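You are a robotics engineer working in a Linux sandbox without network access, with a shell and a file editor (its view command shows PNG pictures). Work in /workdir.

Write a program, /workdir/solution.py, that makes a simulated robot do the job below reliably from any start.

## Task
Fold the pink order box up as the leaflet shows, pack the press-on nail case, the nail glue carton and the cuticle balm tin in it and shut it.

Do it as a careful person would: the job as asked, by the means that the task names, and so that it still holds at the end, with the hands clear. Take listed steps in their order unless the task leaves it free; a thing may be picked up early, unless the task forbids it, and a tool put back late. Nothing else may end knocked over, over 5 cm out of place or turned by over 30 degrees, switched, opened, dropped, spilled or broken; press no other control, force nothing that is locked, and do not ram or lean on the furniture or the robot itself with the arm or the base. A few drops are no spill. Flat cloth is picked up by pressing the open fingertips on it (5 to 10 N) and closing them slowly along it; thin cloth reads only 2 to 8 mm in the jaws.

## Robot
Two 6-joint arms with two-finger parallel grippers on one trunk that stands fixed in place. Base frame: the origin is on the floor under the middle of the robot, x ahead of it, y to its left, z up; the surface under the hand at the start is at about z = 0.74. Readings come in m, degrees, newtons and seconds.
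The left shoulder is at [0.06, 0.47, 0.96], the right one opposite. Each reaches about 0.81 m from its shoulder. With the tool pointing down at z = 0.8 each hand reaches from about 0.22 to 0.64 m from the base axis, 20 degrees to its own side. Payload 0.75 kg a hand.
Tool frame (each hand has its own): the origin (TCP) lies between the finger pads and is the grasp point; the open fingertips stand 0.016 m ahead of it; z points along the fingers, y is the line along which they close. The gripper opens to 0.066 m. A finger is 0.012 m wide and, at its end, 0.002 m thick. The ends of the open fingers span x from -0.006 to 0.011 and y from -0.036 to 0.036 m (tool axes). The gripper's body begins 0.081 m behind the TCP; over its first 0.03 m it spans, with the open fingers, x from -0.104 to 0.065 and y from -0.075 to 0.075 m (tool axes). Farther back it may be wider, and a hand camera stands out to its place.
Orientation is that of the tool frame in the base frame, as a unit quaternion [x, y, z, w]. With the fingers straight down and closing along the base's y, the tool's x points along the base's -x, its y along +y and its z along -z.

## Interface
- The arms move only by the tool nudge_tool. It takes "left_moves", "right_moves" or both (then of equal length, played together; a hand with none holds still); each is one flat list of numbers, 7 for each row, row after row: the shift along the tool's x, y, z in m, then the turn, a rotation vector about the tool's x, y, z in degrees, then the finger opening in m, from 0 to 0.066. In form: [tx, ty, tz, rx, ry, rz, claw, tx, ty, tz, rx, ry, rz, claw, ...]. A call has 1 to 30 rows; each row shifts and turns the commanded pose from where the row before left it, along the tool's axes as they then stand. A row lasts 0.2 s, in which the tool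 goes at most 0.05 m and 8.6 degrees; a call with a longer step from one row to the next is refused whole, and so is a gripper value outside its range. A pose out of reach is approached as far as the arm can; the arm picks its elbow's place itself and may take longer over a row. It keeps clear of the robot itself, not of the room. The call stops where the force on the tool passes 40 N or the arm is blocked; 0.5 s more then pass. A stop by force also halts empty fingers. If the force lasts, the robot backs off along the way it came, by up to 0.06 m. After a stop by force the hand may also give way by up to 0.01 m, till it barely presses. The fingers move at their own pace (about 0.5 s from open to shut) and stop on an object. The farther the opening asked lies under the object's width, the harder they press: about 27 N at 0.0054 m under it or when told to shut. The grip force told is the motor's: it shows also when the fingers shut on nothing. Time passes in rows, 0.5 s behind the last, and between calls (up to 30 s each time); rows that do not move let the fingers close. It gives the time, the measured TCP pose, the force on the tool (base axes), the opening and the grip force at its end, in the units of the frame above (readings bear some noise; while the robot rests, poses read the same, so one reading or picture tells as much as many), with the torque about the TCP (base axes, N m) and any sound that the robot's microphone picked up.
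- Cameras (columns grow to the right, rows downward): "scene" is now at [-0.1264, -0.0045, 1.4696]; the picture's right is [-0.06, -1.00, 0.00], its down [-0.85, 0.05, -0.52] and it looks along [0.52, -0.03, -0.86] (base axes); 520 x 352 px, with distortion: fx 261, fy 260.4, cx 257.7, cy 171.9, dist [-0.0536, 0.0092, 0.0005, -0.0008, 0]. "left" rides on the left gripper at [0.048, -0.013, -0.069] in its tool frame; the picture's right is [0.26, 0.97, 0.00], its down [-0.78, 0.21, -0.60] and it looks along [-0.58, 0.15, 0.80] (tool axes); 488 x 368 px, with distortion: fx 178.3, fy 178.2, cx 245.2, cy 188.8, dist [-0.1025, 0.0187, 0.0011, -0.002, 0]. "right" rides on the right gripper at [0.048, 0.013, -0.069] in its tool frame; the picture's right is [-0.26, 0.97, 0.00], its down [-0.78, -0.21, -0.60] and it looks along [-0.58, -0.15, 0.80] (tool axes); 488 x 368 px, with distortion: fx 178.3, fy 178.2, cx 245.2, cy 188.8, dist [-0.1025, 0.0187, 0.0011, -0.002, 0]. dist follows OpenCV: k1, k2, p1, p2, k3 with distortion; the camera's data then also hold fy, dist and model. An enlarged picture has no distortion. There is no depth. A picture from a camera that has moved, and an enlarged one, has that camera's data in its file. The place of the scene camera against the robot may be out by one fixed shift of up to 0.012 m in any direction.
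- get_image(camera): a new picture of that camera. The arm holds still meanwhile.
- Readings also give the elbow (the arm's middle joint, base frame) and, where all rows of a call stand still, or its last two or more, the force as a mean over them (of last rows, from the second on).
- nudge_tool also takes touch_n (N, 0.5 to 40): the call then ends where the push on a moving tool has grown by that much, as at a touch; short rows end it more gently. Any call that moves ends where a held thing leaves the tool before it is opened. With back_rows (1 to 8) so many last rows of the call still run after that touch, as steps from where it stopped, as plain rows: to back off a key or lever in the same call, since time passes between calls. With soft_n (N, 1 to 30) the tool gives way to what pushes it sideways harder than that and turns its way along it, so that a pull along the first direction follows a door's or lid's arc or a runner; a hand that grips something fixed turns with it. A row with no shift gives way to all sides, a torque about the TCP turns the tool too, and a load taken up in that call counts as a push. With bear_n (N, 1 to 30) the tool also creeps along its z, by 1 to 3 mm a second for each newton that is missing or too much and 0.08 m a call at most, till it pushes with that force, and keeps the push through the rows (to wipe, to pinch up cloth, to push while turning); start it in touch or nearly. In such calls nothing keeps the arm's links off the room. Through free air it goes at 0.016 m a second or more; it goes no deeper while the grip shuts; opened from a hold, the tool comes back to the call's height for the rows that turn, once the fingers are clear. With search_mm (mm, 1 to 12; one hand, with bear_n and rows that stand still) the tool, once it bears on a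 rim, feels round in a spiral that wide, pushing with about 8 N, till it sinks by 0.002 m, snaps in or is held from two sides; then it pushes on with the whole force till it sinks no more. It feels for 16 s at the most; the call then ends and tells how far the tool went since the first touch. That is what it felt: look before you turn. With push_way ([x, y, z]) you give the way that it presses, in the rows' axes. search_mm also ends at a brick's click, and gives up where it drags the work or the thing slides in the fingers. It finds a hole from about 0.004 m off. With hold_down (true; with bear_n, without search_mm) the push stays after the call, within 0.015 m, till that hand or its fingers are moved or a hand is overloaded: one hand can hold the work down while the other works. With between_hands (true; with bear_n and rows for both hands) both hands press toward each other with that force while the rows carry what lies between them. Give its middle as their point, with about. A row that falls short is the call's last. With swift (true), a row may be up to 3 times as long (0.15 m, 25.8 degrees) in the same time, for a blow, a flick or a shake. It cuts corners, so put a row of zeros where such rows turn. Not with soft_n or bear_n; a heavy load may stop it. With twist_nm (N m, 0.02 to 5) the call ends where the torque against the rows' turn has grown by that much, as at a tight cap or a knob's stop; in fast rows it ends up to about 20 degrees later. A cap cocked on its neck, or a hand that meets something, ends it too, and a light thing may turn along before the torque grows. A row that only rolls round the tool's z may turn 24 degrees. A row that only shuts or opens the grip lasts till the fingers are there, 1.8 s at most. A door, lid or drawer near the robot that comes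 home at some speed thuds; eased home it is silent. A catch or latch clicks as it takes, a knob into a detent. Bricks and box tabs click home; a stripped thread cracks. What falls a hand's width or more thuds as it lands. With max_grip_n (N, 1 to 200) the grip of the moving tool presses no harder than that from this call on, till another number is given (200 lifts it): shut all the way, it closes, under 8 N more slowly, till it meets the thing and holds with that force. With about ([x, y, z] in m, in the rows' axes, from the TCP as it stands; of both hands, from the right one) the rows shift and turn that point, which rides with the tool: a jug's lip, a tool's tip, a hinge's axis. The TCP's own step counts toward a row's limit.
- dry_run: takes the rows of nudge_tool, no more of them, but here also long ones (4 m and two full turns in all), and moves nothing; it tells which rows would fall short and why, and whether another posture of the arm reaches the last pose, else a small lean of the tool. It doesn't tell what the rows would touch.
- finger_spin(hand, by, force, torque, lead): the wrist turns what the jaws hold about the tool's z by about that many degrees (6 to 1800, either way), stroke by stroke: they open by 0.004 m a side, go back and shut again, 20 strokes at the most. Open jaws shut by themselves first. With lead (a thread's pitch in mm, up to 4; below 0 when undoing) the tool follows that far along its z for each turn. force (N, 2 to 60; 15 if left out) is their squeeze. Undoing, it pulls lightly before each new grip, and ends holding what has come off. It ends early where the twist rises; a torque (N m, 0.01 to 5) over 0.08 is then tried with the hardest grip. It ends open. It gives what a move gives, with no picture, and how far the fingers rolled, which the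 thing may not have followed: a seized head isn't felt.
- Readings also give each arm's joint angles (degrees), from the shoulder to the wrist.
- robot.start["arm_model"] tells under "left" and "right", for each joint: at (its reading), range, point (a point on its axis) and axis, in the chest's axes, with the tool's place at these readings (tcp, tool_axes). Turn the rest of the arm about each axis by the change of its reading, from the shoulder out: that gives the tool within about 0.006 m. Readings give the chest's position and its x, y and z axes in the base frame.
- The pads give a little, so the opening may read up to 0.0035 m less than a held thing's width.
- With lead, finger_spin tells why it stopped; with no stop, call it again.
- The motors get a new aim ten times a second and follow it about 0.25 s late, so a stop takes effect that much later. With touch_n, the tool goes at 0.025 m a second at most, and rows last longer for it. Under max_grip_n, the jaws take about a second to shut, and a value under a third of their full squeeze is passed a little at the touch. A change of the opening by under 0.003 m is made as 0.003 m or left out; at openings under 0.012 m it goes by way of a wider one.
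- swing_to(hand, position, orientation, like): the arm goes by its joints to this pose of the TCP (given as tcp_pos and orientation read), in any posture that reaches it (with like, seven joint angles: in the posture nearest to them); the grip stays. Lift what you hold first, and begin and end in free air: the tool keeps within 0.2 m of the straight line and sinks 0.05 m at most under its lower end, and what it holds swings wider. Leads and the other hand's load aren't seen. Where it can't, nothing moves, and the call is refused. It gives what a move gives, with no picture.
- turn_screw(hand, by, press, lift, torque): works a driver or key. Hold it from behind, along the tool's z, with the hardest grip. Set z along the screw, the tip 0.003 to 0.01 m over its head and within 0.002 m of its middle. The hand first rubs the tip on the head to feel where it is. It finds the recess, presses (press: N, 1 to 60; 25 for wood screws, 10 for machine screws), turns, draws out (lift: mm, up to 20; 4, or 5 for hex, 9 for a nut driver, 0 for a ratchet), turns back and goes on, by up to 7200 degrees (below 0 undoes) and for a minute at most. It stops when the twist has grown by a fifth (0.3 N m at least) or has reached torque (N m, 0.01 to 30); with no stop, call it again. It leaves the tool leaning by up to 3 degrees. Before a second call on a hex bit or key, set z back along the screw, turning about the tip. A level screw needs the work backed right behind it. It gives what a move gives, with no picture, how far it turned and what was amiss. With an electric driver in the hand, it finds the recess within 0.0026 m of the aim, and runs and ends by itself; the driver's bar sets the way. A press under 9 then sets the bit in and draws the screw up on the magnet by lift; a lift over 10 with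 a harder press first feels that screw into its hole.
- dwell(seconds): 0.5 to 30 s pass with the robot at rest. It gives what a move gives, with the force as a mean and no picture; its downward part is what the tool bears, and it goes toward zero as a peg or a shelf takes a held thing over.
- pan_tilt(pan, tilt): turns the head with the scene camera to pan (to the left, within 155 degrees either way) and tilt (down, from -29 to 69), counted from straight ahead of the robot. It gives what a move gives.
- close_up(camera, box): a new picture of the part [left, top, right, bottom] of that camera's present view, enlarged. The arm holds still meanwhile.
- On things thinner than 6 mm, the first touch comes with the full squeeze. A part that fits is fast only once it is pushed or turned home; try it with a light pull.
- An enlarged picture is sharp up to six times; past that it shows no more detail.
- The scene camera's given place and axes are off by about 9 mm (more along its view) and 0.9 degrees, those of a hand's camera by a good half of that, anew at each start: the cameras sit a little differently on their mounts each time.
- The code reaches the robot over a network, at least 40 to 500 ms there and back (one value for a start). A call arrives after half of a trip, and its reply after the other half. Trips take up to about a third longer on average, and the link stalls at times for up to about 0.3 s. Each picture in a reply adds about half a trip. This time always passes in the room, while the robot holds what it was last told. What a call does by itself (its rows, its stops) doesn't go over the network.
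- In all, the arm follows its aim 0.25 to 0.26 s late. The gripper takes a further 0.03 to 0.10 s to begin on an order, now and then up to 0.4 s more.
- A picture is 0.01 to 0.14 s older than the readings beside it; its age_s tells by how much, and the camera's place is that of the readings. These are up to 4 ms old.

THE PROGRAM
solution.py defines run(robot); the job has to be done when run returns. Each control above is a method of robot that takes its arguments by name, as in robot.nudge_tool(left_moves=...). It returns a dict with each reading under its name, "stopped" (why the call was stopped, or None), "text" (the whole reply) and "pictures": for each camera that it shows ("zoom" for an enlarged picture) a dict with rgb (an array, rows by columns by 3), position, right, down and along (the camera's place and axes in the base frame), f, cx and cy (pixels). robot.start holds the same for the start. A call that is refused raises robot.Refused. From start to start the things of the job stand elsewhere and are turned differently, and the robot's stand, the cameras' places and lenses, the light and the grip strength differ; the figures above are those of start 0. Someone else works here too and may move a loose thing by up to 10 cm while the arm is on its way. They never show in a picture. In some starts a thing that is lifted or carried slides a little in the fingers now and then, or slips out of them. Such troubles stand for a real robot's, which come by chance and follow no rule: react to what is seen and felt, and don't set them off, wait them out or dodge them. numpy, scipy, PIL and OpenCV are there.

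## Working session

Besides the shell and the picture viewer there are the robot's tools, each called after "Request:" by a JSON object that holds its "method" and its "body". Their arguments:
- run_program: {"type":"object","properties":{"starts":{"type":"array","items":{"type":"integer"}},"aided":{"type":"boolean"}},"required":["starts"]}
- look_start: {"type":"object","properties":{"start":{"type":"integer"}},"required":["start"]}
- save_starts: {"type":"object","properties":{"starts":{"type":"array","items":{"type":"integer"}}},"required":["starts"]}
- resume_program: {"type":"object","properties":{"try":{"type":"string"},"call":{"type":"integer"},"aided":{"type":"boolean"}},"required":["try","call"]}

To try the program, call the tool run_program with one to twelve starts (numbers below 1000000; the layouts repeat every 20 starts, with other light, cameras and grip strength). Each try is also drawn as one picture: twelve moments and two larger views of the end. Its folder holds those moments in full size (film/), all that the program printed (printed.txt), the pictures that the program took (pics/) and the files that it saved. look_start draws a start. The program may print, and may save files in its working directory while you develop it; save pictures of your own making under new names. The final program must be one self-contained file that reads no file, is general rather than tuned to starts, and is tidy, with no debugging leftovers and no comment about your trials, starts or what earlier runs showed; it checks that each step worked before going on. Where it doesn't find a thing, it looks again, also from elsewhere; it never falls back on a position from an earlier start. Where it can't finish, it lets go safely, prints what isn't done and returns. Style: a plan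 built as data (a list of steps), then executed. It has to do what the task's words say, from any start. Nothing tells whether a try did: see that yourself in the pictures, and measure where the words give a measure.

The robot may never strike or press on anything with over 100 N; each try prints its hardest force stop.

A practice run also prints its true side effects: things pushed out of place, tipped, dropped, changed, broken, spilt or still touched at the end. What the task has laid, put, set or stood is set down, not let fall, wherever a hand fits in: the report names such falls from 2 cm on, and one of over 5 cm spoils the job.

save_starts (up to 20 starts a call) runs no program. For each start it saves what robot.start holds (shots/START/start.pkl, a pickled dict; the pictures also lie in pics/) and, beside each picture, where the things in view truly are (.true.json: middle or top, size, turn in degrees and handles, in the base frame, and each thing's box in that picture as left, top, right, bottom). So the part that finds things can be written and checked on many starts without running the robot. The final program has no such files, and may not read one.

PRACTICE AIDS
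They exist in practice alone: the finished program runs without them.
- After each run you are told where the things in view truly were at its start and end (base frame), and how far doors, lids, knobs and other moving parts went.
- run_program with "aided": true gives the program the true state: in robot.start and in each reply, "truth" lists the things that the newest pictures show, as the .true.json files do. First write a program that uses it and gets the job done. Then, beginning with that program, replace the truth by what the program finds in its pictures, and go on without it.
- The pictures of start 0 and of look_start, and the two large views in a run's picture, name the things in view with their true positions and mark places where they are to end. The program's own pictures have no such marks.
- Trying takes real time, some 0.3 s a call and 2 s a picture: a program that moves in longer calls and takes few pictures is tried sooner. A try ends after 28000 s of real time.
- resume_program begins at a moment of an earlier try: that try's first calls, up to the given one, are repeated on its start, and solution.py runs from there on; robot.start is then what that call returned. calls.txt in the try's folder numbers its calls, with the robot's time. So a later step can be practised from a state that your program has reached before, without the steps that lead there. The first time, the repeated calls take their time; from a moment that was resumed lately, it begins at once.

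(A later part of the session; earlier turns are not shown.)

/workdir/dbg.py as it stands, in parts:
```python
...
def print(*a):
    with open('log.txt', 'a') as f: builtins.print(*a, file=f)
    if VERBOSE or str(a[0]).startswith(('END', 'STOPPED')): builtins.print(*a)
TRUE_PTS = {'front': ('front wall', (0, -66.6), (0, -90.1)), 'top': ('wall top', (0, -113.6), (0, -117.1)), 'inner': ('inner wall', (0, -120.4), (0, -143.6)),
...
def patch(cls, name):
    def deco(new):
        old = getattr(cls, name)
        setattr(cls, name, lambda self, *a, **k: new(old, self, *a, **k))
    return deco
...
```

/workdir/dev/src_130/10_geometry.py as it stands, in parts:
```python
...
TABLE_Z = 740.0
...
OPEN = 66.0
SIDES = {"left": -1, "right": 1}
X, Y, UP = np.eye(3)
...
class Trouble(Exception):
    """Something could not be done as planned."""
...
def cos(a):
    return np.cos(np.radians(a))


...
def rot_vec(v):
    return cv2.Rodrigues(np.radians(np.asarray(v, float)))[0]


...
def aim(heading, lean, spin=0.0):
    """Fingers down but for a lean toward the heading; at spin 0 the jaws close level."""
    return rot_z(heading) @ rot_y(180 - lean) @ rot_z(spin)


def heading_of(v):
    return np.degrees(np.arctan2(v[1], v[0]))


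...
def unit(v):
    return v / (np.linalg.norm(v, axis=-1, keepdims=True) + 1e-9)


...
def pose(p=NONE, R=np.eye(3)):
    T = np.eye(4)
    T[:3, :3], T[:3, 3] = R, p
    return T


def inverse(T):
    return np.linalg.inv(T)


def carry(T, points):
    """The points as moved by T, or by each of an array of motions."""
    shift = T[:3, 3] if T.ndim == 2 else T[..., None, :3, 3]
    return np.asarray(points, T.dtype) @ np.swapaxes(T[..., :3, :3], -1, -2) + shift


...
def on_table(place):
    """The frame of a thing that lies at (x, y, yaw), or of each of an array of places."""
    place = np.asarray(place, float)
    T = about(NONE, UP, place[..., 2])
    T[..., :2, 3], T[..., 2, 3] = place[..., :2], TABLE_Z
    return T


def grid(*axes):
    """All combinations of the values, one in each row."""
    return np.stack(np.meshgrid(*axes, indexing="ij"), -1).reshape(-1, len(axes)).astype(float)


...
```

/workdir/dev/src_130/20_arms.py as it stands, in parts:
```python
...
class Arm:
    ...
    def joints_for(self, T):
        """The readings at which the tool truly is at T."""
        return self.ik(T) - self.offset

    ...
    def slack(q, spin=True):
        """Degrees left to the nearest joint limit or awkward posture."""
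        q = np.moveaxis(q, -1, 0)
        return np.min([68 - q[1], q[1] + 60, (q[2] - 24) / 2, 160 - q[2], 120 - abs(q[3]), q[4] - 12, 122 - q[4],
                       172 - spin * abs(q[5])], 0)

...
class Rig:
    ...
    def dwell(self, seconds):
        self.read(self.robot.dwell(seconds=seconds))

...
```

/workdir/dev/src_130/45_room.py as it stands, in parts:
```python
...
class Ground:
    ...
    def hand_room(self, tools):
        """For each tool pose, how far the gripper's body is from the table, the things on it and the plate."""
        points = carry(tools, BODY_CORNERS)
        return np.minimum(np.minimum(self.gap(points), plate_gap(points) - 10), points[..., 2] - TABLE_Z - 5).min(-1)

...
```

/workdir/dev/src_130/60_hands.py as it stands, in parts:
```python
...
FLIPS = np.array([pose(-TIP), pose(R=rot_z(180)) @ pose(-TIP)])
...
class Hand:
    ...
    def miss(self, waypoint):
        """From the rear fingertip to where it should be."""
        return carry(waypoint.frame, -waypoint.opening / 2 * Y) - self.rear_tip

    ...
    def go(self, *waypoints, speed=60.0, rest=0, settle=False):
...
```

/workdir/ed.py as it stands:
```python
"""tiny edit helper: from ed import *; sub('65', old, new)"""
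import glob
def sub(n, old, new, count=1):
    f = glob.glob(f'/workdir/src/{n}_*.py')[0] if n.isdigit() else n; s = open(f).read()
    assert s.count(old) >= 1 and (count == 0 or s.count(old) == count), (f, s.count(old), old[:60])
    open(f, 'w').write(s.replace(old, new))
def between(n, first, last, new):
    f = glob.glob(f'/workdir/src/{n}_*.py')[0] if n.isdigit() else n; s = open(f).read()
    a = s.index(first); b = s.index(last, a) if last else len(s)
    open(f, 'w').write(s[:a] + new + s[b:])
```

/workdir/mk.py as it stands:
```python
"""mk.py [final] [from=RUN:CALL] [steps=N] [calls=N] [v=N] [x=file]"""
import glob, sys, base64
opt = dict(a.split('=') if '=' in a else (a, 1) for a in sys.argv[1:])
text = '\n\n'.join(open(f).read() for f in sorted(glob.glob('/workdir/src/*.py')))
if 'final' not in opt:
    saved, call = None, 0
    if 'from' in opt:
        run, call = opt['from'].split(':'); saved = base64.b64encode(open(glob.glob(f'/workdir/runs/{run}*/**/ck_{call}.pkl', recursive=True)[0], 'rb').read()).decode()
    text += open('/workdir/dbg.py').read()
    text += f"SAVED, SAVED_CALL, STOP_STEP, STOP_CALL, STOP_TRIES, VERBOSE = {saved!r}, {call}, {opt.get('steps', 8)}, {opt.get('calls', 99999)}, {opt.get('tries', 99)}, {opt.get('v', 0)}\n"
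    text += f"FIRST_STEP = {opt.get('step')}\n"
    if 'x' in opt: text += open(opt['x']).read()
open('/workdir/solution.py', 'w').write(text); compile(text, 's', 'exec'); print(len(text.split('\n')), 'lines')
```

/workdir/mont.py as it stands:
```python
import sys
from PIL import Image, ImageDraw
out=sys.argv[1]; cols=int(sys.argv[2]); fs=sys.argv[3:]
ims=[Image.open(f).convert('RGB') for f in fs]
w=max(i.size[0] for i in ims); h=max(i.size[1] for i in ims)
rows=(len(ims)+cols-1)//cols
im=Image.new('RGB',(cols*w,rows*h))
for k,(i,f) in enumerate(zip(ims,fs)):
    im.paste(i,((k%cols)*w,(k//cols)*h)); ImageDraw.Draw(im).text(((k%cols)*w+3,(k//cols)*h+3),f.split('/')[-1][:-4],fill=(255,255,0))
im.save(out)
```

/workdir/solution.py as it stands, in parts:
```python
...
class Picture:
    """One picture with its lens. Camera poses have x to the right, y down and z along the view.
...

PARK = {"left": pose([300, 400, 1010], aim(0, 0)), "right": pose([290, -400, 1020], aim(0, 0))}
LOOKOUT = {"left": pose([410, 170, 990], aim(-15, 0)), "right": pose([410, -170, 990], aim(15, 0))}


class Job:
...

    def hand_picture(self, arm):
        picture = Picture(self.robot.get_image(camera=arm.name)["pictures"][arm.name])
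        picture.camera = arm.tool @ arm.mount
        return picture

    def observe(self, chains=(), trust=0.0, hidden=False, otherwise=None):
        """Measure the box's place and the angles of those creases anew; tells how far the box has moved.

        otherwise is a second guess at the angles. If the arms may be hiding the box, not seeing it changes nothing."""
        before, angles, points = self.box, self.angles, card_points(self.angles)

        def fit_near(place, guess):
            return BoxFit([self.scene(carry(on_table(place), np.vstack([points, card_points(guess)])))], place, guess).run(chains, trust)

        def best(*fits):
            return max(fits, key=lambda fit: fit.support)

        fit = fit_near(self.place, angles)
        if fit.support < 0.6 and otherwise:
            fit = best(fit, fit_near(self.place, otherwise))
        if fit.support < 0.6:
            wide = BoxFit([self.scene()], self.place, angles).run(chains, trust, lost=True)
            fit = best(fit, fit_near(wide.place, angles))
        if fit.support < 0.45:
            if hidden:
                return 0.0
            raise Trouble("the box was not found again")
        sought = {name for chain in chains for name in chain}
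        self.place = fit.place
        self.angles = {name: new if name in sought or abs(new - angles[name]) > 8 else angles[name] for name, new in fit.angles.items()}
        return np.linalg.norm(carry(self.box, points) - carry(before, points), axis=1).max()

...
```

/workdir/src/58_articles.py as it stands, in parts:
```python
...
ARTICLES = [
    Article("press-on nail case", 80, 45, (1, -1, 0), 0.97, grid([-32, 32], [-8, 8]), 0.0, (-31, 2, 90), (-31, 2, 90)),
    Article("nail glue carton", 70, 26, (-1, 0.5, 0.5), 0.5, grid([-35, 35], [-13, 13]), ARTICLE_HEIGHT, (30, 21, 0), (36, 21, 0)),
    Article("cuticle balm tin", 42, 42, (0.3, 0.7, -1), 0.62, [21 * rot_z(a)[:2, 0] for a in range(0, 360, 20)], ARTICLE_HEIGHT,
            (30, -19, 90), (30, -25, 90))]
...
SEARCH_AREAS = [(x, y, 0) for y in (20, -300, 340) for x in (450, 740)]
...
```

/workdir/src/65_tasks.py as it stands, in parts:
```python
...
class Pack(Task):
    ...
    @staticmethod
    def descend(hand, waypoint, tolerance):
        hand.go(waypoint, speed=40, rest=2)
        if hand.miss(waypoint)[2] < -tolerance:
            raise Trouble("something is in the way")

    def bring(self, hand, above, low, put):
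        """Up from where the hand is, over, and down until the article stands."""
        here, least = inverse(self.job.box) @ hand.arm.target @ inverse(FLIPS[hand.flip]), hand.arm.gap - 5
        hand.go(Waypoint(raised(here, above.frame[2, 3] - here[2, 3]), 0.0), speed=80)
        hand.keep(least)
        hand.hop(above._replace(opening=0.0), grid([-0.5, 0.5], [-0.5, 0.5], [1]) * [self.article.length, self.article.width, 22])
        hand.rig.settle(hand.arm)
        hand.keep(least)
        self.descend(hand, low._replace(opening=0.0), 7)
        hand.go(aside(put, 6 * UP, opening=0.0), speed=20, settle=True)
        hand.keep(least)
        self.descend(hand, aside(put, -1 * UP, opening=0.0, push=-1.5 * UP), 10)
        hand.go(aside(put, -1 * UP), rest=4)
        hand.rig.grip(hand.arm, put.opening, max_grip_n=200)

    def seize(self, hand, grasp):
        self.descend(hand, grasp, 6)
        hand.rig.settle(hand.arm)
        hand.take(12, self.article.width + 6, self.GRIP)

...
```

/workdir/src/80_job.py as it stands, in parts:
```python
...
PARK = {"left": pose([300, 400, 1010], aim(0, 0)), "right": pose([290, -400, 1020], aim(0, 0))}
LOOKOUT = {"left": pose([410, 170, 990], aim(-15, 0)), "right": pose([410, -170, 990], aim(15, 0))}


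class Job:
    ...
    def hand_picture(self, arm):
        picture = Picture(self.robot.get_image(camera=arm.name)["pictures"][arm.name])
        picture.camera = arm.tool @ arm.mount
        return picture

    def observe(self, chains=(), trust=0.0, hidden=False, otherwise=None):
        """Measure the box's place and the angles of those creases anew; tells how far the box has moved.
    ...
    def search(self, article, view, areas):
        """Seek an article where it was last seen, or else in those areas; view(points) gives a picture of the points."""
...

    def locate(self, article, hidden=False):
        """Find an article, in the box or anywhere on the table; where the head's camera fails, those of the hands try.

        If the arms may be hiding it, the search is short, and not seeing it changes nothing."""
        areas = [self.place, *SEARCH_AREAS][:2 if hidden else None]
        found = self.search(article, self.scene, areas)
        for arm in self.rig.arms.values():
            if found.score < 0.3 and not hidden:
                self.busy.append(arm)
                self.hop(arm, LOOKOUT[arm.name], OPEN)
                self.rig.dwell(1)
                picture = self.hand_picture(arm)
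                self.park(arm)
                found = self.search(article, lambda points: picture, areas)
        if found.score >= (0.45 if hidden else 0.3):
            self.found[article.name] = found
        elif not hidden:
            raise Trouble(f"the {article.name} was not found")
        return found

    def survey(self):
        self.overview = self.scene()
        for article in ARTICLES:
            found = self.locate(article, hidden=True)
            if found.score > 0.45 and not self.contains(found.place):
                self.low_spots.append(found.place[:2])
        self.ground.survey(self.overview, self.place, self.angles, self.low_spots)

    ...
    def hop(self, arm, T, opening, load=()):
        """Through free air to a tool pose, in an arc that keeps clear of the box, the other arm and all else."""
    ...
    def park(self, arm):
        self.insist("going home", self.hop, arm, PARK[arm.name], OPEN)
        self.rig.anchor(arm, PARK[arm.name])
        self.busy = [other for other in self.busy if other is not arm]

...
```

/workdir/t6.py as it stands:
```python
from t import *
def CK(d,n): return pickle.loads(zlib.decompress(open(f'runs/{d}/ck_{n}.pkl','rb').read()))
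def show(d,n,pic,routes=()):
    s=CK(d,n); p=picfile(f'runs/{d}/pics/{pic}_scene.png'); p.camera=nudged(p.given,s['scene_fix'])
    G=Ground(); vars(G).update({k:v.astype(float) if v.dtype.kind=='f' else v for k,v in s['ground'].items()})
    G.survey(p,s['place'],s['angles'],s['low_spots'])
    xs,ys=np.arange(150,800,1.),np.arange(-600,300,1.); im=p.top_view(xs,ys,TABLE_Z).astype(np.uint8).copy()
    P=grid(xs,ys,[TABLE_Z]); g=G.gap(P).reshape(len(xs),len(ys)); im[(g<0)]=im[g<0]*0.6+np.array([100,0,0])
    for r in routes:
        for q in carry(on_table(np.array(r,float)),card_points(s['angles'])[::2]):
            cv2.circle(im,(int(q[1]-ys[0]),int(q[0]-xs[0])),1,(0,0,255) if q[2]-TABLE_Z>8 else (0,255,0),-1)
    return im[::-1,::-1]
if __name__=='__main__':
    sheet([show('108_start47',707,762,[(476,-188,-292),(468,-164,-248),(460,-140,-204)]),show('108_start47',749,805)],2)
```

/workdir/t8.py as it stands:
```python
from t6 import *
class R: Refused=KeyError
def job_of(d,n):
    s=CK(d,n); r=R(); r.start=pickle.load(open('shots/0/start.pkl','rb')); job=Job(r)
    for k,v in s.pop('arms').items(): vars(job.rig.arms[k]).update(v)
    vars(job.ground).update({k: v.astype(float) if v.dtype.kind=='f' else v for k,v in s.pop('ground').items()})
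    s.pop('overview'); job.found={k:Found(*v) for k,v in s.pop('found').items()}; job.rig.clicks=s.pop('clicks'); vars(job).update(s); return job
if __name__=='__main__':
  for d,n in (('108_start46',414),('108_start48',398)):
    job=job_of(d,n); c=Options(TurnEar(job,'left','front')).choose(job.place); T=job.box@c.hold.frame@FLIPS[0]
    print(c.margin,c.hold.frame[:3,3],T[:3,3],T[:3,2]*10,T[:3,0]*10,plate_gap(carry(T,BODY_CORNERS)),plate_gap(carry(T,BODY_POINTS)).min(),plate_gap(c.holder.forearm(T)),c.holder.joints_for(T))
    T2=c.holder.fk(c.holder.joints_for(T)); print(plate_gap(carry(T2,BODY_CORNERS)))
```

View /workdir/v/m.png

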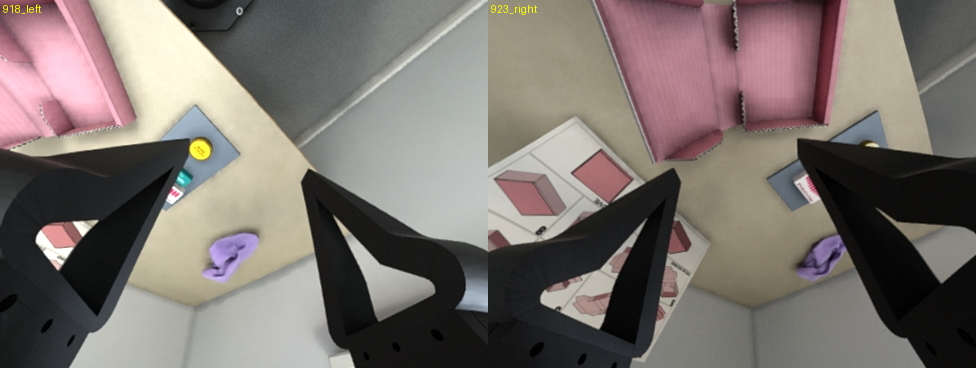

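```bash
cd /workdir && sed -n 22,34p runs/132_start91/log.txt; cat > x14.py <<'E'
@patch(Pack, 'seize')
def _(old, task, hand, grasp):
    job = hand.job
    def snap(tag):
        p = job.hand_picture(hand.arm); T = hand.arm.tool @ inverse(FLIPS[hand.flip])
        t = {k: np.array(v['centre']) * 1000 for k, v in job.robot.truth.items() if 'nail' in k}
        own = inverse(on_table(task.found.place))
        print('   snap', tag, job.robot.n, 'miss', hand.miss(grasp), 'mid in article frame', carry(own, T[:3, 3]), 'gap', hand.arm.gap, 'true', [carry(own, v) for v in t.values()])
    snap('above')
    try: task.descend(hand, grasp, 6)
    finally: snap('down')
    old(task, hand, grasp)
def EXTRA(job):
    job.observe()
    for arm in job.rig.arms.values():
        job.hop(arm, LOOKOUT[arm.name], OPEN); job.rig.dwell(1); job.park(arm)
E
python3 mk.py from=130_start91:849 v=2 x=x14.py steps=7 calls=915
```

```text
  see 869 [0.93] mv 0 err [0.  0.2 0. ] 
  pnc [579.  -6.  39.] in box [-222.1  -71.2] fl 8.0 sc 0.85 err [-1.8  0.1] yaw -3 z 16
Trouble with the press-on nail case: something is in the way.
  see 881 [0.92] mv 0 err [ 0.1  0.1 -0. ] 
  pnc [579.  -6.  40.] in box [-222.   -71.2] fl 8.0 sc 0.84 err [-2.1  0.1] yaw -2 z 16
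  ngc [543.  29.  38.] in box [-190.5 -109.6] fl 8.0 sc 0.93 err [0.  0.4] yaw -1 z 16
  cbt [494.  87.   0.] in box [-148.2 -172.7] fl 8.0 sc 0.82 err [-1.5 -0.1] yaw -39 z 16
  pnc [578.  -7.  41.] in box [-221.6  -70.2] fl 8.0 sc 0.84 err [-2.3 -0.9] yaw -1 z 16
  ngc [543.  29.  38.] in box [-190.5 -109.6] fl 8.0 sc 0.93 err [0.  0.4] yaw -1 z 16
  cbt [494.  87.   0.] in box [-148.2 -172.7] fl 8.0 sc 0.82 err [-1.5 -0.1] yaw -39 z 16
@884 t1991 press-on nail case: R(-30, 0, 180, 28.0)0 m6 cpu 5
  see 891 [0.91] mv 1 err [ 0.  -0.4  0.1] 
  pnc [579.  -5.  42.] in box [-222.5  -71.1] fl 8.0 sc 0.85 err [-1.6  0.9] yaw 0 z 16
2580 lines
```

Request:
{"method": "resume_program", "body": {"try": "130_start91", "call": 849, "aided": true}}

```text
start 91: the program ran to its end; ended at 2089 s after 102 calls; force stops 0; side effects: none; picture: runs/133_start91/film.png
truly, at the start (base frame, m): pink order box middle [0.386, -0.123, 0.741], turned -130.0 degrees; press-on nail case middle [0.59, -0.03, 0.756], turned -141.0 degrees; pink order box inside top [0.387, -0.124, 0.743], turned -130.0 degrees; nail glue carton middle [0.54, 0.032, 0.756], turned -141.0 degrees; cuticle balm tin middle [0.492, 0.09, 0.756], turned -141.0 degrees; pink order box right side middle [0.318, -0.203, 0.741], turned to -0.0 degrees (shut 90.0, open 0.0); pink order box back wall middle [0.454, -0.181, 0.741], turned to -0.0 degrees (shut 90.0, open 0.0); pink order box right back ear middle [0.386, -0.261, 0.741], turned to 0.0 degrees (shut 90.0, open 0.0); pink order box front wall middle [0.317, -0.064, 0.741], turned to -0.0 degrees (shut 90.0, open 0.0); pink order box right front ear middle [0.247, -0.143, 0.741], turned to -0.0 degrees (shut 90.0, open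 0.0); pink order box left side middle [0.454, -0.042, 0.741], turned to -0.0 degrees (shut 90.0, open 0.0); pink order box wall top middle [0.296, -0.047, 0.741], turned to -0.0 degrees (shut 90.0, open 0.0); pink order box lid middle [0.519, -0.236, 0.741], turned to -0.0 degrees (shut 90.0, open 0.0); pink order box left back ear middle [0.522, -0.1, 0.741], turned to 0.0 degrees (shut 90.0, open 0.0); pink order box right lid wing middle [0.46, -0.31, 0.741], turned to 0.0 degrees (shut 90.0, open 0.0); pink order box inner wall middle [0.276, -0.03, 0.741], turned to 0.0 degrees (shut 90.0, open 0.0)
truly, at the end (base frame, m): pink order box middle [0.364, -0.099, 0.741], turned -173.0 degrees; press-on nail case middle [0.556, -0.027, 0.756], turned -141.0 degrees; pink order box inside top [0.365, -0.101, 0.743], turned -173.0 degrees; nail glue carton middle [0.541, 0.033, 0.756], turned -140.0 degrees; cuticle balm tin middle [0.493, 0.091, 0.756], turned -140.0 degrees; pink order box lid flap middle [0.384, -0.262, 0.891], turned to 55.5 degrees (shut 90.0, open 0.0); pink order box right lid wing middle [0.303, -0.232, 0.834], turned to 90.6 degrees (shut 90.0, open 0.0); pink order box lid middle [0.381, -0.236, 0.822], turned to 18.1 degrees (shut 90.0, open 0.0); pink order box left lid wing middle [0.455, -0.213, 0.834], turned to 90.4 degrees (shut 90.0, open 0.0); pink order box right back ear middle [0.318, -0.169, 0.765], turned to 89.7 degrees (shut 90.0, open 0.0); pink order box back wall middle [0.374, -0.184, 0.756], turned to 38.5 degrees (shut 90.0, open 0.0); pink order box left back ear middle [0.426, -0.155, 0.765], turned to 90.8 degrees (shut 90.0, open 0.0); pink order box right side middle [0.284, -0.109, 0.765], turned to 90.8 degrees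 (shut 90.0, open 0.0); order box leaflet middle [0.662, -0.423, 0.873], turned -148.0 degrees; pink order box left side middle [0.445, -0.09, 0.765], turned to 90.2 degrees (shut 90.0, open 0.0); pink order box wall top middle [0.357, -0.036, 0.788], turned to 94.0 degrees (shut 90.0, open 0.0)
truly, parts that move: pink order box right side turns from 90 (shut) to 0 (open) degrees: -0 at the start, -0 to 90.8 on the way, 90.8 at the end; pink order box back wall turns from 90 (shut) to 0 (open) degrees: -0 at the start, -0 to 38.5 on the way, 38.5 at the end; pink order box right back ear turns from 90 (shut) to 0 (open) degrees: 0 at the start, 0 to 89.7 on the way, 89.7 at the end; pink order box front wall turns from 90 (shut) to 0 (open) degrees: -0 at the start, -0 to 89.4 on the way, 89.4 at the end; pink order box right front ear turns from 90 (shut) to 0 (open) degrees: -0 at the start, -0 to 89.6 on the way, 89.6 at the end; pink order box left side turns from 90 (shut) to 0 (open) degrees: -0 at the start, -0 to 90.2 on the way, 90.2 at the end; pink order box wall top turns from 90 (shut) to 0 (open) degrees: -0 at the start, -0 to 94 on the way, 94 at the end; pink order box lid turns from 90 (shut) to 0 (open) degrees: -0 at the start, -0 to 18.1 on the way, 18.1 at the end
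 case: something is in the way.
  see 902 [0.93] mv 0 err [ 0.  0. -0.] 
  pnc [578.  -6.  41.] in box [-221.4  -70.4] fl 8.0 sc 0.85 err [-2.5 -0.7] yaw -1 z 16
  ngc [543.  29.  38.] in box [-190.5 -109.5] fl 8.0 sc 0.93 err [0.  0.4] yaw -1 z 16
  cbt [494.  87.   0.] in box [-148.2 -172.6] fl 8.0 sc 0.82 err [-1.5 -0.1] yaw -39 z 16
  pnc [579.  -6.  40.] in box [-222.  -71.] fl 8.0 sc 0.84 err [-2. -0.] yaw -2 z 16
  ngc [543.  29.  38.] in box [-190.5 -109.5] fl 8.0 sc 0.93 err [0.  0.4] yaw -1 z 16
  cbt [494.  87.   0.] in box [-148.2 -172.6] fl 8.0 sc 0.82 err [-1.5 -0.1] yaw -39 z 16
@905 t2021 press-on nail case: R(-30, 0, 0, 28.0)0 m4 cpu 6
  see 912 [0.94] mv 0 err [0.1 0.1 0. ] 
  pnc [578.  -5.  42.] in box [-221.7  -71.7] fl 8.0 sc 0.82 err [-2.3  0.8] yaw 0 z 16
   go 918 r z 36 miss [ 0.1 -2.2  2.6] push [0. 0. 0.] gap 63.0 G 0.1
   snap above 919 miss [  0.1  -2.2 -19.4] mid in article frame [-27.   -3.4  33.9] gap 63.0 true [array([ 2.9,  3.4, 16. ]), array([-3.5, 54. , 16. ])]
   go 920 r z 14 miss [ 3.1 -0.1 -5.6] push [0. 0. 0.] gap 63.0 G 0.1
   snap down 921 miss [ 3.1 -0.1 -5.6] mid in article frame [-23.3  -3.3  20.2] gap 63.0 true [array([ 2.9,  3.4, 16. ]), array([-3.5, 54. , 16. ])]
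   go 922 r z 14 miss [ 3.2 -0.1 -5.5] push [0. 0. 0.] gap 63.0 G 0.1
   grip 927 44.8
   take 44.8
   go 932 r z 14 miss [ 13.  -18.7  -2.3] push [0. 0. 0.] gap 44.8 G 7.6
   grip 933 60.8
   snap above 934 miss [-23.1 -16.3  -2.3] mid in article frame [-54.4  -2.9  16.8] gap 60.8 true [array([-28.1,  -0.1,  16. ]), array([-3.5, 54. , 16. ])]
   go 935 r z 14 miss [-2.8 -2.2  4. ] push [0. 0. 0.] gap 60.8 G 0.2
   snap down 936 miss [-2.8 -2.2  4. ] mid in article frame [-29.4  -2.8  10.6] gap 60.8 true [array([-25.9,  -0.7,  16. ]), array([-2.1, 54.1, 16. ])]
   go 937 r z 14 miss [-2.7 -2.1  4. ] push [0. 0. 0.] gap 60.8 G 0.1
   grip 940 44.8
   take 44.8
   # 941 ['stopped in row 4 (right hand): the held thing left the tool; the commanded pose is now the measured one']
   go 943 r z 76 miss [-0.1  1.3  6.1] push [0. 0. 0.] gap 0.0 G 18.7
Trouble with the press-on nail case: it slipped out of the right hand.
  see 948 [0.92] mv 0 err [ 0.  0. -0.] 
  pnc [556. -30.  38.] in box [-197.   -49.1] fl 8.0 sc 0.83 err [-2.1  0.2] yaw -1 z 16
  ngc [544.  30.  38.] in box [-191.6 -110.5] fl 8.0 sc 0.92 err [0.  0.4] yaw -2 z 16
  cbt [495.  87.   0.] in box [-149.2 -172.5] fl 8.0 sc 0.82 err [-1.6 -1. ] yaw -40 z 16
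STOPPED debug stop step 6 call 951
```

```bash
cd /workdir && grep -E "snap|go |@|Trouble" runs/133_start91/log.txt | head -14; ls runs/133_start91/pics/*right.png; python3 - <<'E'
import glob
from PIL import Image
fs=sorted(glob.glob('runs/133_start91/pics/*right.png'),key=lambda f:int(f.split('/')[-1].split('_')[0]))
fs=[f for f in fs if int(f.split('/')[-1].split('_')[0])>900][:6]
W=Image.new('RGB',(3*480,2*400))
for k,f in enumerate(fs): W.paste(Image.open(f).crop((130,60,370,260)).resize((480,400),Image.LANCZOS),((k//2)*480,(k%2)*400))
W.save('v/m.png')
E
```

```text
@861 t1953 press-on nail case: R(-30, 0, 0, 28.0)0 m10 cpu 0
   go 870 r z 36 miss [-0.8 -0.8  2.1] push [0. 0. 0.] gap 59.9 G 0.1
   snap above 871 miss [ -0.8  -0.8 -19.9] mid in article frame [-27.1  -3.2  34.4] gap 59.9 true [array([ 2.4,  3.6, 16. ]), array([-4. , 54.2, 16. ])]
   go 872 r z 14 miss [ 3.3  2.6 -9.4] push [0. 0. 0.] gap 59.9 G 0.0
   snap down 873 miss [ 3.3  2.6 -9.4] mid in article frame [-21.8  -2.8  23.9] gap 59.9 true [array([ 2.4,  3.6, 16. ]), array([-4. , 54.2, 16. ])]
Trouble with the press-on nail case: something is in the way.
@881 t1983 press-on nail case: R(-30, 0, 180, 28.0)0 m6 cpu 6
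   go 894 r z 36 miss [-0.4 -0.1  2.4] push [0. 0. 0.] gap 59.9 G 0.0
   snap above 895 miss [ -0.4  -0.1 -19.6] mid in article frame [-26.5  -2.9  34.1] gap 59.9 true [array([ 2.4,  3.1, 16. ]), array([-4.9, 53.6, 16. ])]
   go 896 r z 14 miss [ 1.7  1.4 -8.3] push [0. 0. 0.] gap 59.9 G 0.0
   snap down 897 miss [ 1.7  1.4 -8.3] mid in article frame [-23.9  -2.8  22.8] gap 59.9 true [array([ 2.4,  3.1, 16. ]), array([-4.9, 53.6, 16. ])]
Trouble with the press-on nail case: something is in the way.
@905 t2021 press-on nail case: R(-30, 0, 0, 28.0)0 m4 cpu 6
   go 918 r z 36 miss [ 0.1 -2.2  2.6] push [0. 0. 0.] gap 63.0 G 0.1
runs/133_start91/pics/933_right.png
runs/133_start91/pics/935_right.png
runs/133_start91/pics/957_right.png
runs/133_start91/pics/959_right.png
runs/133_start91/pics/981_right.png
runs/133_start91/pics/983_right.png
runs/133_start91/pics/996_right.png
runs/133_start91/pics/998_right.png
```

View /workdir/v/m.png

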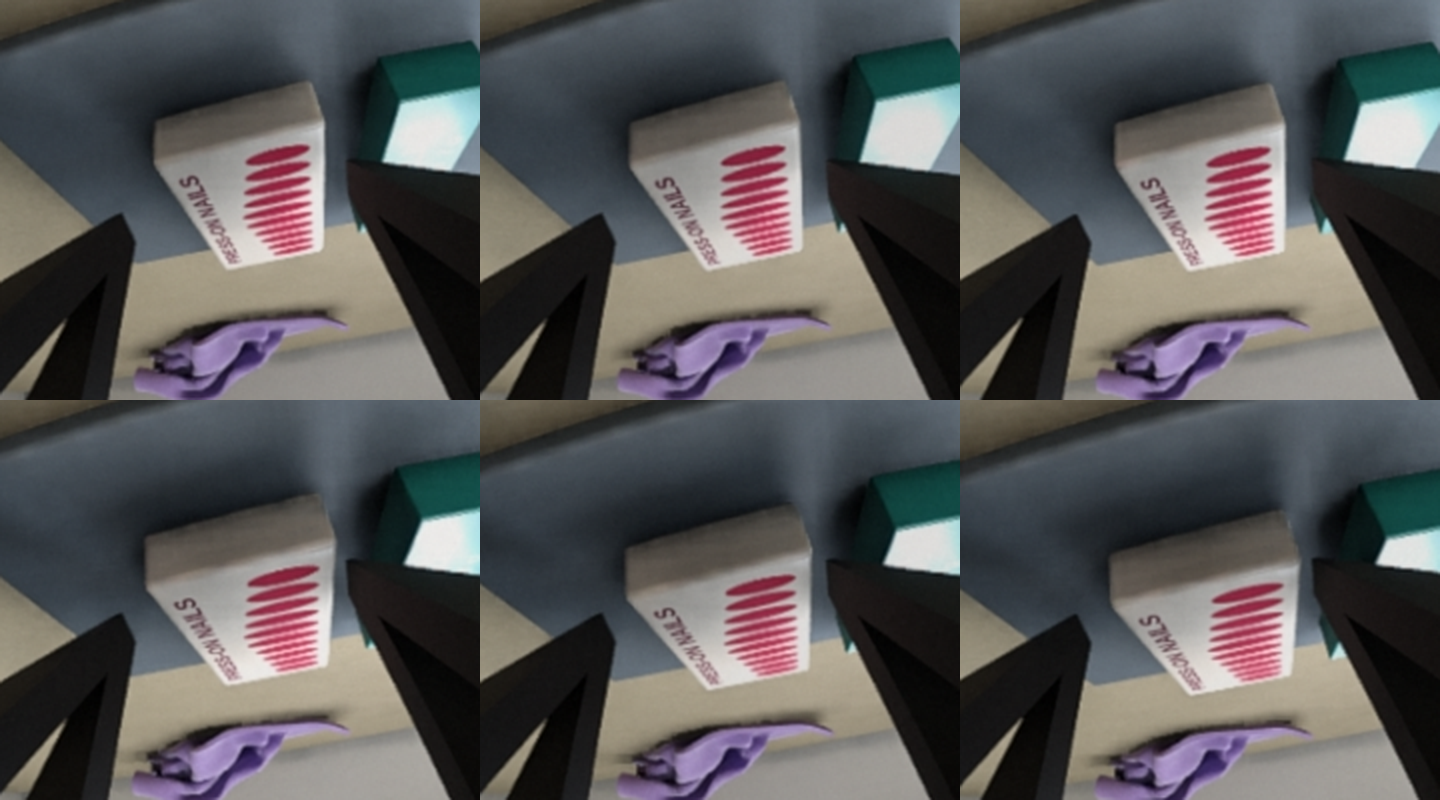

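```bash
cd /workdir && cat > e.py <<'E'
from ed import *
between('65','    def descend(hand, waypoint, tolerance):','    def bring(self','''    def descend(hand, waypoint, tolerance):
        """A hand that stays too high is pushed a little, for it may be held only by the friction in the joints."""
        for extra in (0, 2, 4):
            hand.go(waypoint._replace(push=waypoint.push - extra * UP), speed=40, rest=2)
            if hand.miss(waypoint)[2] > -tolerance:
                return
        raise Trouble("something is in the way")

''')
sub('65','self.descend(hand, grasp, 6)','self.descend(hand, grasp, 5)')
sub('80','''LOOKOUT = {"left": pose([410, 170, 990], aim(-15, 0)), "right": pose([410, -170, 990], aim(15, 0))}
''','')
between('80','    def locate(self, article, hidden=False):','    def survey(self):','''    def look_over(self, arm, spot):
        """A picture from above by a hand's camera, which has a free view along the fingers."""
        eye = np.array([470, -150 * SIDES[arm.name], 1020])
        lean = min(heading_of([eye[2] - TABLE_Z, np.linalg.norm(spot[:2] - eye[:2])]), 30)
        self.busy.append(arm)
        self.hop(arm, pose(eye, rot_vec(lean * unit(np.cross(np.r_[spot[:2], 0] - eye, UP))) @ aim(0, 0)), OPEN)
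        self.rig.dwell(1)
        picture = self.hand_picture(arm)
        self.park(arm)
        return picture

    def locate(self, article, hidden=False):
        """Find an article, in the box or anywhere on the table; where the head's camera fails, those of the hands try.

        If the arms may be hiding it, the search is short, and not seeing it changes nothing."""
        found = self.search(article, self.scene, [self.place, *SEARCH_AREAS][:2 if hidden else None])
        spot = self.found[article.name].place if article.name in self.found else np.array(SEARCH_AREAS[0])
        for arm in self.rig.arms.values():
            if found.score < 0.3 and not hidden:
                picture = self.look_over(arm, spot)
                seen = self.search(article, lambda points: picture, [spot])
                found = seen if seen.score > 0.6 else found
        if found.score >= (0.45 if hidden else 0.3):
            self.found[article.name] = found
        elif not hidden:
            raise Trouble(f"the {article.name} was not found")
        return found

''')
E
python3 e.py && python3 mk.py final && python3 - <<'E'
from t8 import *
job=job_of('130_start91',849)
for arm in job.rig.arms.values():
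    out=[]
    for spot in grid([300,450,600,750],[-300,-100,0,100,300]):
        eye = np.array([470, -150 * SIDES[arm.name], 1020])
        lean = min(heading_of([eye[2] - TABLE_Z, np.linalg.norm(spot[:2] - eye[:2])]), 30)
        T=pose(eye, rot_vec(lean * unit(np.cross(np.r_[spot[:2], 0] - eye, UP))) @ aim(0, 0))
        out.append(arm.slack(arm.joints_for(T)))
    print(np.reshape(out,(4,5)).round(), T[:3,2])
E
cat > x14.py <<'E'
def EXTRA(job):
    job.observe()
    for a in ARTICLES: job.locate(a)
    for arm in job.rig.arms.values():
        spot = job.found[ARTICLES[1].name].place; p = job.look_over(arm, spot)
        for known in (1, 0):
            keep = dict(job.found)
            if not known: job.found = {}
            for a in ARTICLES:
                f = job.search(a, lambda pts: p, [spot]); print(arm.name, known, a.name, f.place, f.floor, round(f.score, 2))
            job.found = keep
E
python3 mk.py from=130_start91:849 v=0 x=x14.py steps=7
```

```text
2410 lines
[[ 18.  13.   5. -10. -20.]
 [ 24.  23.  22.  13. -12.]
 [ 28.  30.  31.  28.  12.]
 [ 30.  31.  31.  29.  20.]] [ 0.4  0.2 -0.9]
[[-19.  -8.   5.  13.  18.]
 [-10.  13.  22.  23.  24.]
 [ 12.  29.  31.  30.  28.]
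 [ 20.  29.  31.  31.  30.]] [ 0.3  0.4 -0.9]
2585 lines
```

```bash
cd /workdir && cat > e.py <<'E'
from ed import *
between('80','    def look_over(self, arm, spot):','    def locate(self','''    def hand_views(self, spot):
        """Pictures of the spot by each hand that can point at it from above; their cameras see best along the fingers."""
        for arm in self.rig.arms.values():
            tools = [pose([*spot[:2], TABLE_Z], aim(heading_of(spot - arm.shoulder), lean)) @ pose(-270 / cos(lean) * UP)
                     for lean in range(0, 50, 5)]
            for T in [T for T in tools if arm.slack(arm.joints_for(T)) > 4 and self.ground.hand_room(T) > 30][:1]:
                self.busy.append(arm)
                self.hop(arm, T, OPEN)
                self.rig.dwell(1)
                picture = self.hand_picture(arm)
                self.park(arm)
                yield picture

''')
between('80','''        spot = self.found[article.name].place if article.name in self.found''','        if found.score >= (0.45 if hidden','''        if found.score < 0.3 and not hidden:
            spot = self.found[article.name].place if article.name in self.found else np.array(SEARCH_AREAS[0])
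            sightings = (self.search(article, lambda points: picture, [spot]) for picture in self.hand_views(spot))
            found = next((seen for seen in sightings if seen.score > 0.6), found)
''')
E
python3 e.py && python3 mk.py final && python3 - <<'E'
from t8 import *
job=job_of('130_start91',849)
for arm in job.rig.arms.values():
    out=[]
    for spot in grid([300,450,600,750],[-300,-100,0,100,300],[0]):
        tools = [(lean,pose([*spot[:2], TABLE_Z], aim(heading_of(spot - arm.shoulder), lean)) @ pose(-270 / cos(lean) * UP)) for lean in range(0, 50, 5)]
        out.append(([l for l,T in tools if arm.slack(arm.joints_for(T)) > 4 and job.ground.hand_room(T) > 30]+[-1])[0])
    print(np.reshape(out,(4,5)).round())
E
cat > x14.py <<'E'
def EXTRA(job):
    job.observe()
    for a in ARTICLES: job.locate(a)
    spot = job.found[ARTICLES[1].name].place
    for p in job.hand_views(spot):
        for known in (1, 0):
            keep = dict(job.found)
            if not known: job.found = {}
            for a in ARTICLES:
                f = job.search(a, lambda pts: p, [spot]); print(known, a.name, f.place, f.floor, round(f.score, 2))
            job.found = keep
E
python3 mk.py from=130_start91:849 v=0 x=x14.py steps=7
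```

```text
2410 lines
[[30 10  0  0  0]
 [40 20 10  0  0]
 [45 30 25 15  5]
 [-1 40 35 30 20]]
[[ 0  0  0 10 30]
 [ 0  0 10 20 40]
 [ 5 15 25 30 45]
 [20 30 35 40 -1]]
2585 lines
```

Request:
{"method": "resume_program", "body": {"try": "130_start91", "call": 849, "aided": true}}

```text
start 91: the program ran to its end; ended at 2201 s after 162 calls; force stops 0; side effects: none; picture: runs/134_start91/film.png
truly, at the start (base frame, m): pink order box middle [0.386, -0.123, 0.741], turned -130.0 degrees; press-on nail case middle [0.59, -0.03, 0.756], turned -141.0 degrees; pink order box inside top [0.387, -0.124, 0.743], turned -130.0 degrees; nail glue carton middle [0.54, 0.032, 0.756], turned -141.0 degrees; cuticle balm tin middle [0.492, 0.09, 0.756], turned -141.0 degrees; pink order box right side middle [0.318, -0.203, 0.741], turned to -0.0 degrees (shut 90.0, open 0.0); pink order box back wall middle [0.454, -0.181, 0.741], turned to -0.0 degrees (shut 90.0, open 0.0); pink order box right back ear middle [0.386, -0.261, 0.741], turned to 0.0 degrees (shut 90.0, open 0.0); pink order box front wall middle [0.317, -0.064, 0.741], turned to -0.0 degrees (shut 90.0, open 0.0); pink order box right front ear middle [0.247, -0.143, 0.741], turned to -0.0 degrees (shut 90.0, open 0.0); pink order box left side middle [0.454, -0.042, 0.741], turned to -0.0 degrees (shut 90.0, open 0.0); pink order box wall top middle [0.296, -0.047, 0.741], turned to -0.0 degrees (shut 90.0, open 0.0); pink order box lid middle [0.519, -0.236, 0.741], turned to -0.0 degrees (shut 90.0, open 0.0); pink order box left back ear middle [0.522, -0.1, 0.741], turned to 0.0 degrees (shut 90.0, open 0.0); pink order box right lid wing middle [0.46, -0.31, 0.741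], turned to 0.0 degrees (shut 90.0, open 0.0); pink order box inner wall middle [0.276, -0.03, 0.741], turned to 0.0 degrees (shut 90.0, open 0.0)
truly, at the end (base frame, m): pink order box middle [0.367, -0.097, 0.741], turned -174.0 degrees; press-on nail case middle [0.398, -0.098, 0.751], turned 95.0 degrees; pink order box inside top [0.368, -0.099, 0.743], turned -174.0 degrees; nail glue carton middle [0.341, -0.121, 0.751], turned 5.0 degrees; cuticle balm tin middle [0.336, -0.083, 0.752], turned -135.0 degrees; pink order box lid flap middle [0.384, -0.26, 0.891], turned to 55.5 degrees (shut 90.0, open 0.0); pink order box right lid wing middle [0.303, -0.228, 0.834], turned to 90.6 degrees (shut 90.0, open 0.0); pink order box lid middle [0.381, -0.234, 0.822], turned to 18.3 degrees (shut 90.0, open 0.0); pink order box left lid wing middle [0.456, -0.213, 0.834], turned to 90.4 degrees (shut 90.0, open 0.0); pink order box right back ear middle [0.319, -0.166, 0.765], turned to 89.7 degrees (shut 90.0, open 0.0); pink order box back wall middle [0.376, -0.182, 0.756], turned to 38.4 degrees (shut 90.0, open 0.0); pink order box left back ear middle [0.428, -0.154, 0.765], turned to 90.8 degrees (shut 90.0, open 0.0); pink order box right side middle [0.287, -0.105, 0.765], turned to 90.8 degrees (shut 90.0, open 0.0); order box leaflet middle [0.662, -0.423, 0.873], turned -148.0 degrees; pink order box left side middle [0.449, -0.089, 0.765], turned to 89.9 degrees (shut 90.0, open 0.0); pink order box wall top middle [0.361, -0.034, 0.788], turned to 93.9 degrees (shut 90.0, open 0.0)
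truly, parts that move: pink order box right side turns from 90 (shut) to 0 (open) degrees: -0 at the start, -0 to 90.8 on the way, 90.8 at the end; pink order box back wall turns from 90 (shut) to 0 (open) degrees: -0 at the start, -0 to 38.5 on the way, 38.4 at the end; pink order box right back ear turns from 90 (shut) to 0 (open) degrees: 0 at the start, 0 to 89.7 on the way, 89.7 at the end; pink order box front wall turns from 90 (shut) to 0 (open) degrees: -0 at the start, -0 to 89.4 on the way, 89.4 at the end; pink order box right front ear turns from 90 (shut) to 0 (open) degrees: -0 at the start, -0 to 89.6 on the way, 89.6 at the end; pink order box left side turns from 90 (shut) to 0 (open) degrees: -0 at the start, -0 to 90.2 on the way, 89.9 at the end; pink order box wall top turns from 90 (shut) to 0 (open) degrees: -0 at the start, -0 to 94 on the way, 93.9 at the end; pink order box lid turns from 90 (shut) to 0 (open) degrees: -0 at the start, -0 to 18.3 on the way, 18.3 at the end
END 1011 pics 43 t 2197.6
```

```bash
cd /workdir && cat runs/134_start91/log.txt; python3 mont.py v/m.png 2 $(ls runs/134_start91/pics/*left.png | tail -1) $(ls runs/134_start91/pics/*right.png | tail -1)
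```

```text
  D [ 1.6 -1.6 -0.6]
1 press-on nail case [579.9  -4.7  36. ] 8.0 0.32
1 nail glue carton [544.  29.  38.] 8.0 0.88
1 cuticle balm tin [495.  88.   0.] 8.0 0.8
0 press-on nail case [579.9  -4.7  36. ] 8.0 0.32
0 nail glue carton [544.  29.  38.] 8.0 0.88
0 cuticle balm tin [495.  88.   0.] 8.0 0.8
1 press-on nail case [577.3  -3.6  38. ] 8.0 0.35
1 nail glue carton [542.  31.  38.] 8.0 0.83
1 cuticle balm tin [490.  84.   0.] 8.0 0.44
0 press-on nail case [577.6  -3.7  38. ] 8.0 0.35
0 nail glue carton [543.  32.  38.] 8.0 0.83
0 cuticle balm tin [490.  84.   0.] 8.0 0.44
@866 t1963 press-on nail case: R(-30, 0, 0, 28.0)0 m10 cpu 0
Trouble with the press-on nail case: something is in the way.
@897 t2013 press-on nail case: R(-30, 0, 0, 0)0 m6 cpu 6
@937 t2078 nail glue carton: R(-30, 0, 0, 23.0)0 m14 cpu 0
@979 t2148 cuticle balm tin: L(22, 90, 180, 0)1 m22 cpu 0
END 1011 pics 43 t 2197.6
```

View /workdir/v/m.png

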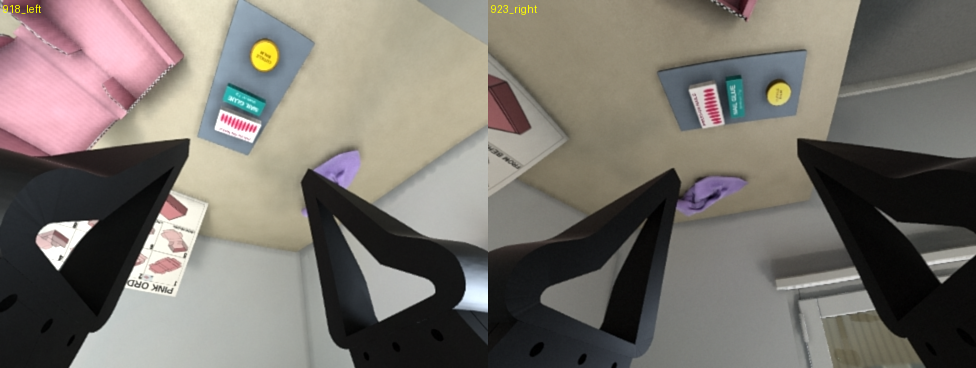

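```bash
cd /workdir && cat > e.py <<'E'
from ed import *
between('80','    def hand_picture(self, arm):','    def observe(','''    def hand_picture(self, arm, part=None):
        reply = self.robot.close_up(camera=arm.name, box=part) if part else self.robot.get_image(camera=arm.name)
        picture = Picture(reply["pictures"]["zoom" if part else arm.name])
        picture.camera = arm.tool @ arm.mount
        return picture

''')
sub('80','''                picture = self.hand_picture(arm)
                self.park(arm)
                yield''','''                picture = self.hand_picture(arm, ALONG_FINGERS)
                self.park(arm)
                yield''')
sub('80','"""Pictures of the spot by each hand that can point at it from above; their cameras see best along the fingers."""','"""Pictures of the spot by each hand that can point at it from above."""')
sub('80','''aim(0, 0))}
''','''aim(0, 0))}
ALONG_FINGERS = [122, 0, 366, 184]  # the part of a hand's picture that the fingers point at and do not cover
''')
E
python3 e.py && python3 mk.py from=130_start91:849 v=2 x=x14.py steps=7 calls=880 && sed -i 's/if VERBOSE or str(a\[0\])/if str(a[0])/' dbg.py solution.py
```

```text
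2587 lines
```

Request:
{"method": "resume_program", "body": {"try": "130_start91", "call": 849, "aided": true}}

```text
start 91: the program ran to its end; ended at 2023 s after 56 calls; force stops 0; side effects: none; picture: runs/135_start91/film.png
truly, at the start (base frame, m): pink order box middle [0.386, -0.123, 0.741], turned -130.0 degrees; press-on nail case middle [0.59, -0.03, 0.756], turned -141.0 degrees; pink order box inside top [0.387, -0.124, 0.743], turned -130.0 degrees; nail glue carton middle [0.54, 0.032, 0.756], turned -141.0 degrees; cuticle balm tin middle [0.492, 0.09, 0.756], turned -141.0 degrees; pink order box right side middle [0.318, -0.203, 0.741], turned to -0.0 degrees (shut 90.0, open 0.0); pink order box back wall middle [0.454, -0.181, 0.741], turned to -0.0 degrees (shut 90.0, open 0.0); pink order box right back ear middle [0.386, -0.261, 0.741], turned to 0.0 degrees (shut 90.0, open 0.0); pink order box front wall middle [0.317, -0.064, 0.741], turned to -0.0 degrees (shut 90.0, open 0.0); pink order box right front ear middle [0.247, -0.143, 0.741], turned to -0.0 degrees (shut 90.0, open 0.0); pink order box left side middle [0.454, -0.042, 0.741], turned to -0.0 degrees (shut 90.0, open 0.0); pink order box wall top middle [0.296, -0.047, 0.741], turned to -0.0 degrees (shut 90.0, open 0.0); pink order box lid middle [0.519, -0.236, 0.741], turned to -0.0 degrees (shut 90.0, open 0.0); pink order box left back ear middle [0.522, -0.1, 0.741], turned to 0.0 degrees (shut 90.0, open 0.0); pink order box right lid wing middle [0.46, -0.31, 0.741], turned to 0.0 degrees (shut 90.0, open 0.0); pink order box inner wall middle [0.276, -0.03, 0.741], turned to 0.0 degrees (shut 90.0, open 0.0)
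truly, at the end (base frame, m): pink order box middle [0.364, -0.099, 0.741], turned -173.0 degrees; press-on nail case middle [0.559, -0.024, 0.756], turned -141.0 degrees; pink order box inside top [0.365, -0.101, 0.743], turned -173.0 degrees; nail glue carton middle [0.54, 0.032, 0.756], turned -141.0 degrees; cuticle balm tin middle [0.492, 0.09, 0.756], turned -141.0 degrees; pink order box lid flap middle [0.384, -0.262, 0.891], turned to 55.5 degrees (shut 90.0, open 0.0); pink order box right lid wing middle [0.303, -0.232, 0.834], turned to 90.6 degrees (shut 90.0, open 0.0); pink order box lid middle [0.381, -0.236, 0.822], turned to 18.1 degrees (shut 90.0, open 0.0); pink order box left lid wing middle [0.455, -0.213, 0.834], turned to 90.4 degrees (shut 90.0, open 0.0); pink order box right back ear middle [0.318, -0.169, 0.765], turned to 89.7 degrees (shut 90.0, open 0.0); pink order box back wall middle [0.374, -0.184, 0.756], turned to 38.5 degrees (shut 90.0, open 0.0); pink order box left back ear middle [0.426, -0.155, 0.765], turned to 90.8 degrees (shut 90.0, open 0.0); pink order box right side middle [0.284, -0.109, 0.765], turned to 90.8 degrees (shut 90.0, open 0.0); order box leaflet middle [0.662, -0.423, 0.873], turned -148.0 degrees; pink order box left side middle [0.445, -0.09, 0.765], turned to 90.2 degrees (shut 90.0, open 0.0); pink order box wall top middle [0.357, -0.036, 0.788], turned to 94.0 degrees (shut 90.0, open 0.0)
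truly, parts that move: pink order box right side turns from 90 (shut) to 0 (open) degrees: -0 at the start, -0 to 90.8 on the way, 90.8 at the end; pink order box back wall turns from 90 (shut) to 0 (open) degrees: -0 at the start, -0 to 38.5 on the way, 38.5 at the end; pink order box right back ear turns from 90 (shut) to 0 (open) degrees: 0 at the start, 0 to 89.7 on the way, 89.7 at the end; pink order box front wall turns from 90 (shut) to 0 (open) degrees: -0 at the start, -0 to 89.4 on the way, 89.4 at the end; pink order box right front ear turns from 90 (shut) to 0 (open) degrees: -0 at the start, -0 to 89.6 on the way, 89.6 at the end; pink order box left side turns from 90 (shut) to 0 (open) degrees: -0 at the start, -0 to 90.2 on the way, 90.2 at the end; pink order box wall top turns from 90 (shut) to 0 (open) degrees: -0 at the start, -0 to 94 on the way, 94 at the end; pink order box lid turns from 90 (shut) to 0 (open) degrees: -0 at the start, -0 to 18.1 on the way, 18.1 at the end
STOPPED debug stop step 6 call 905
```

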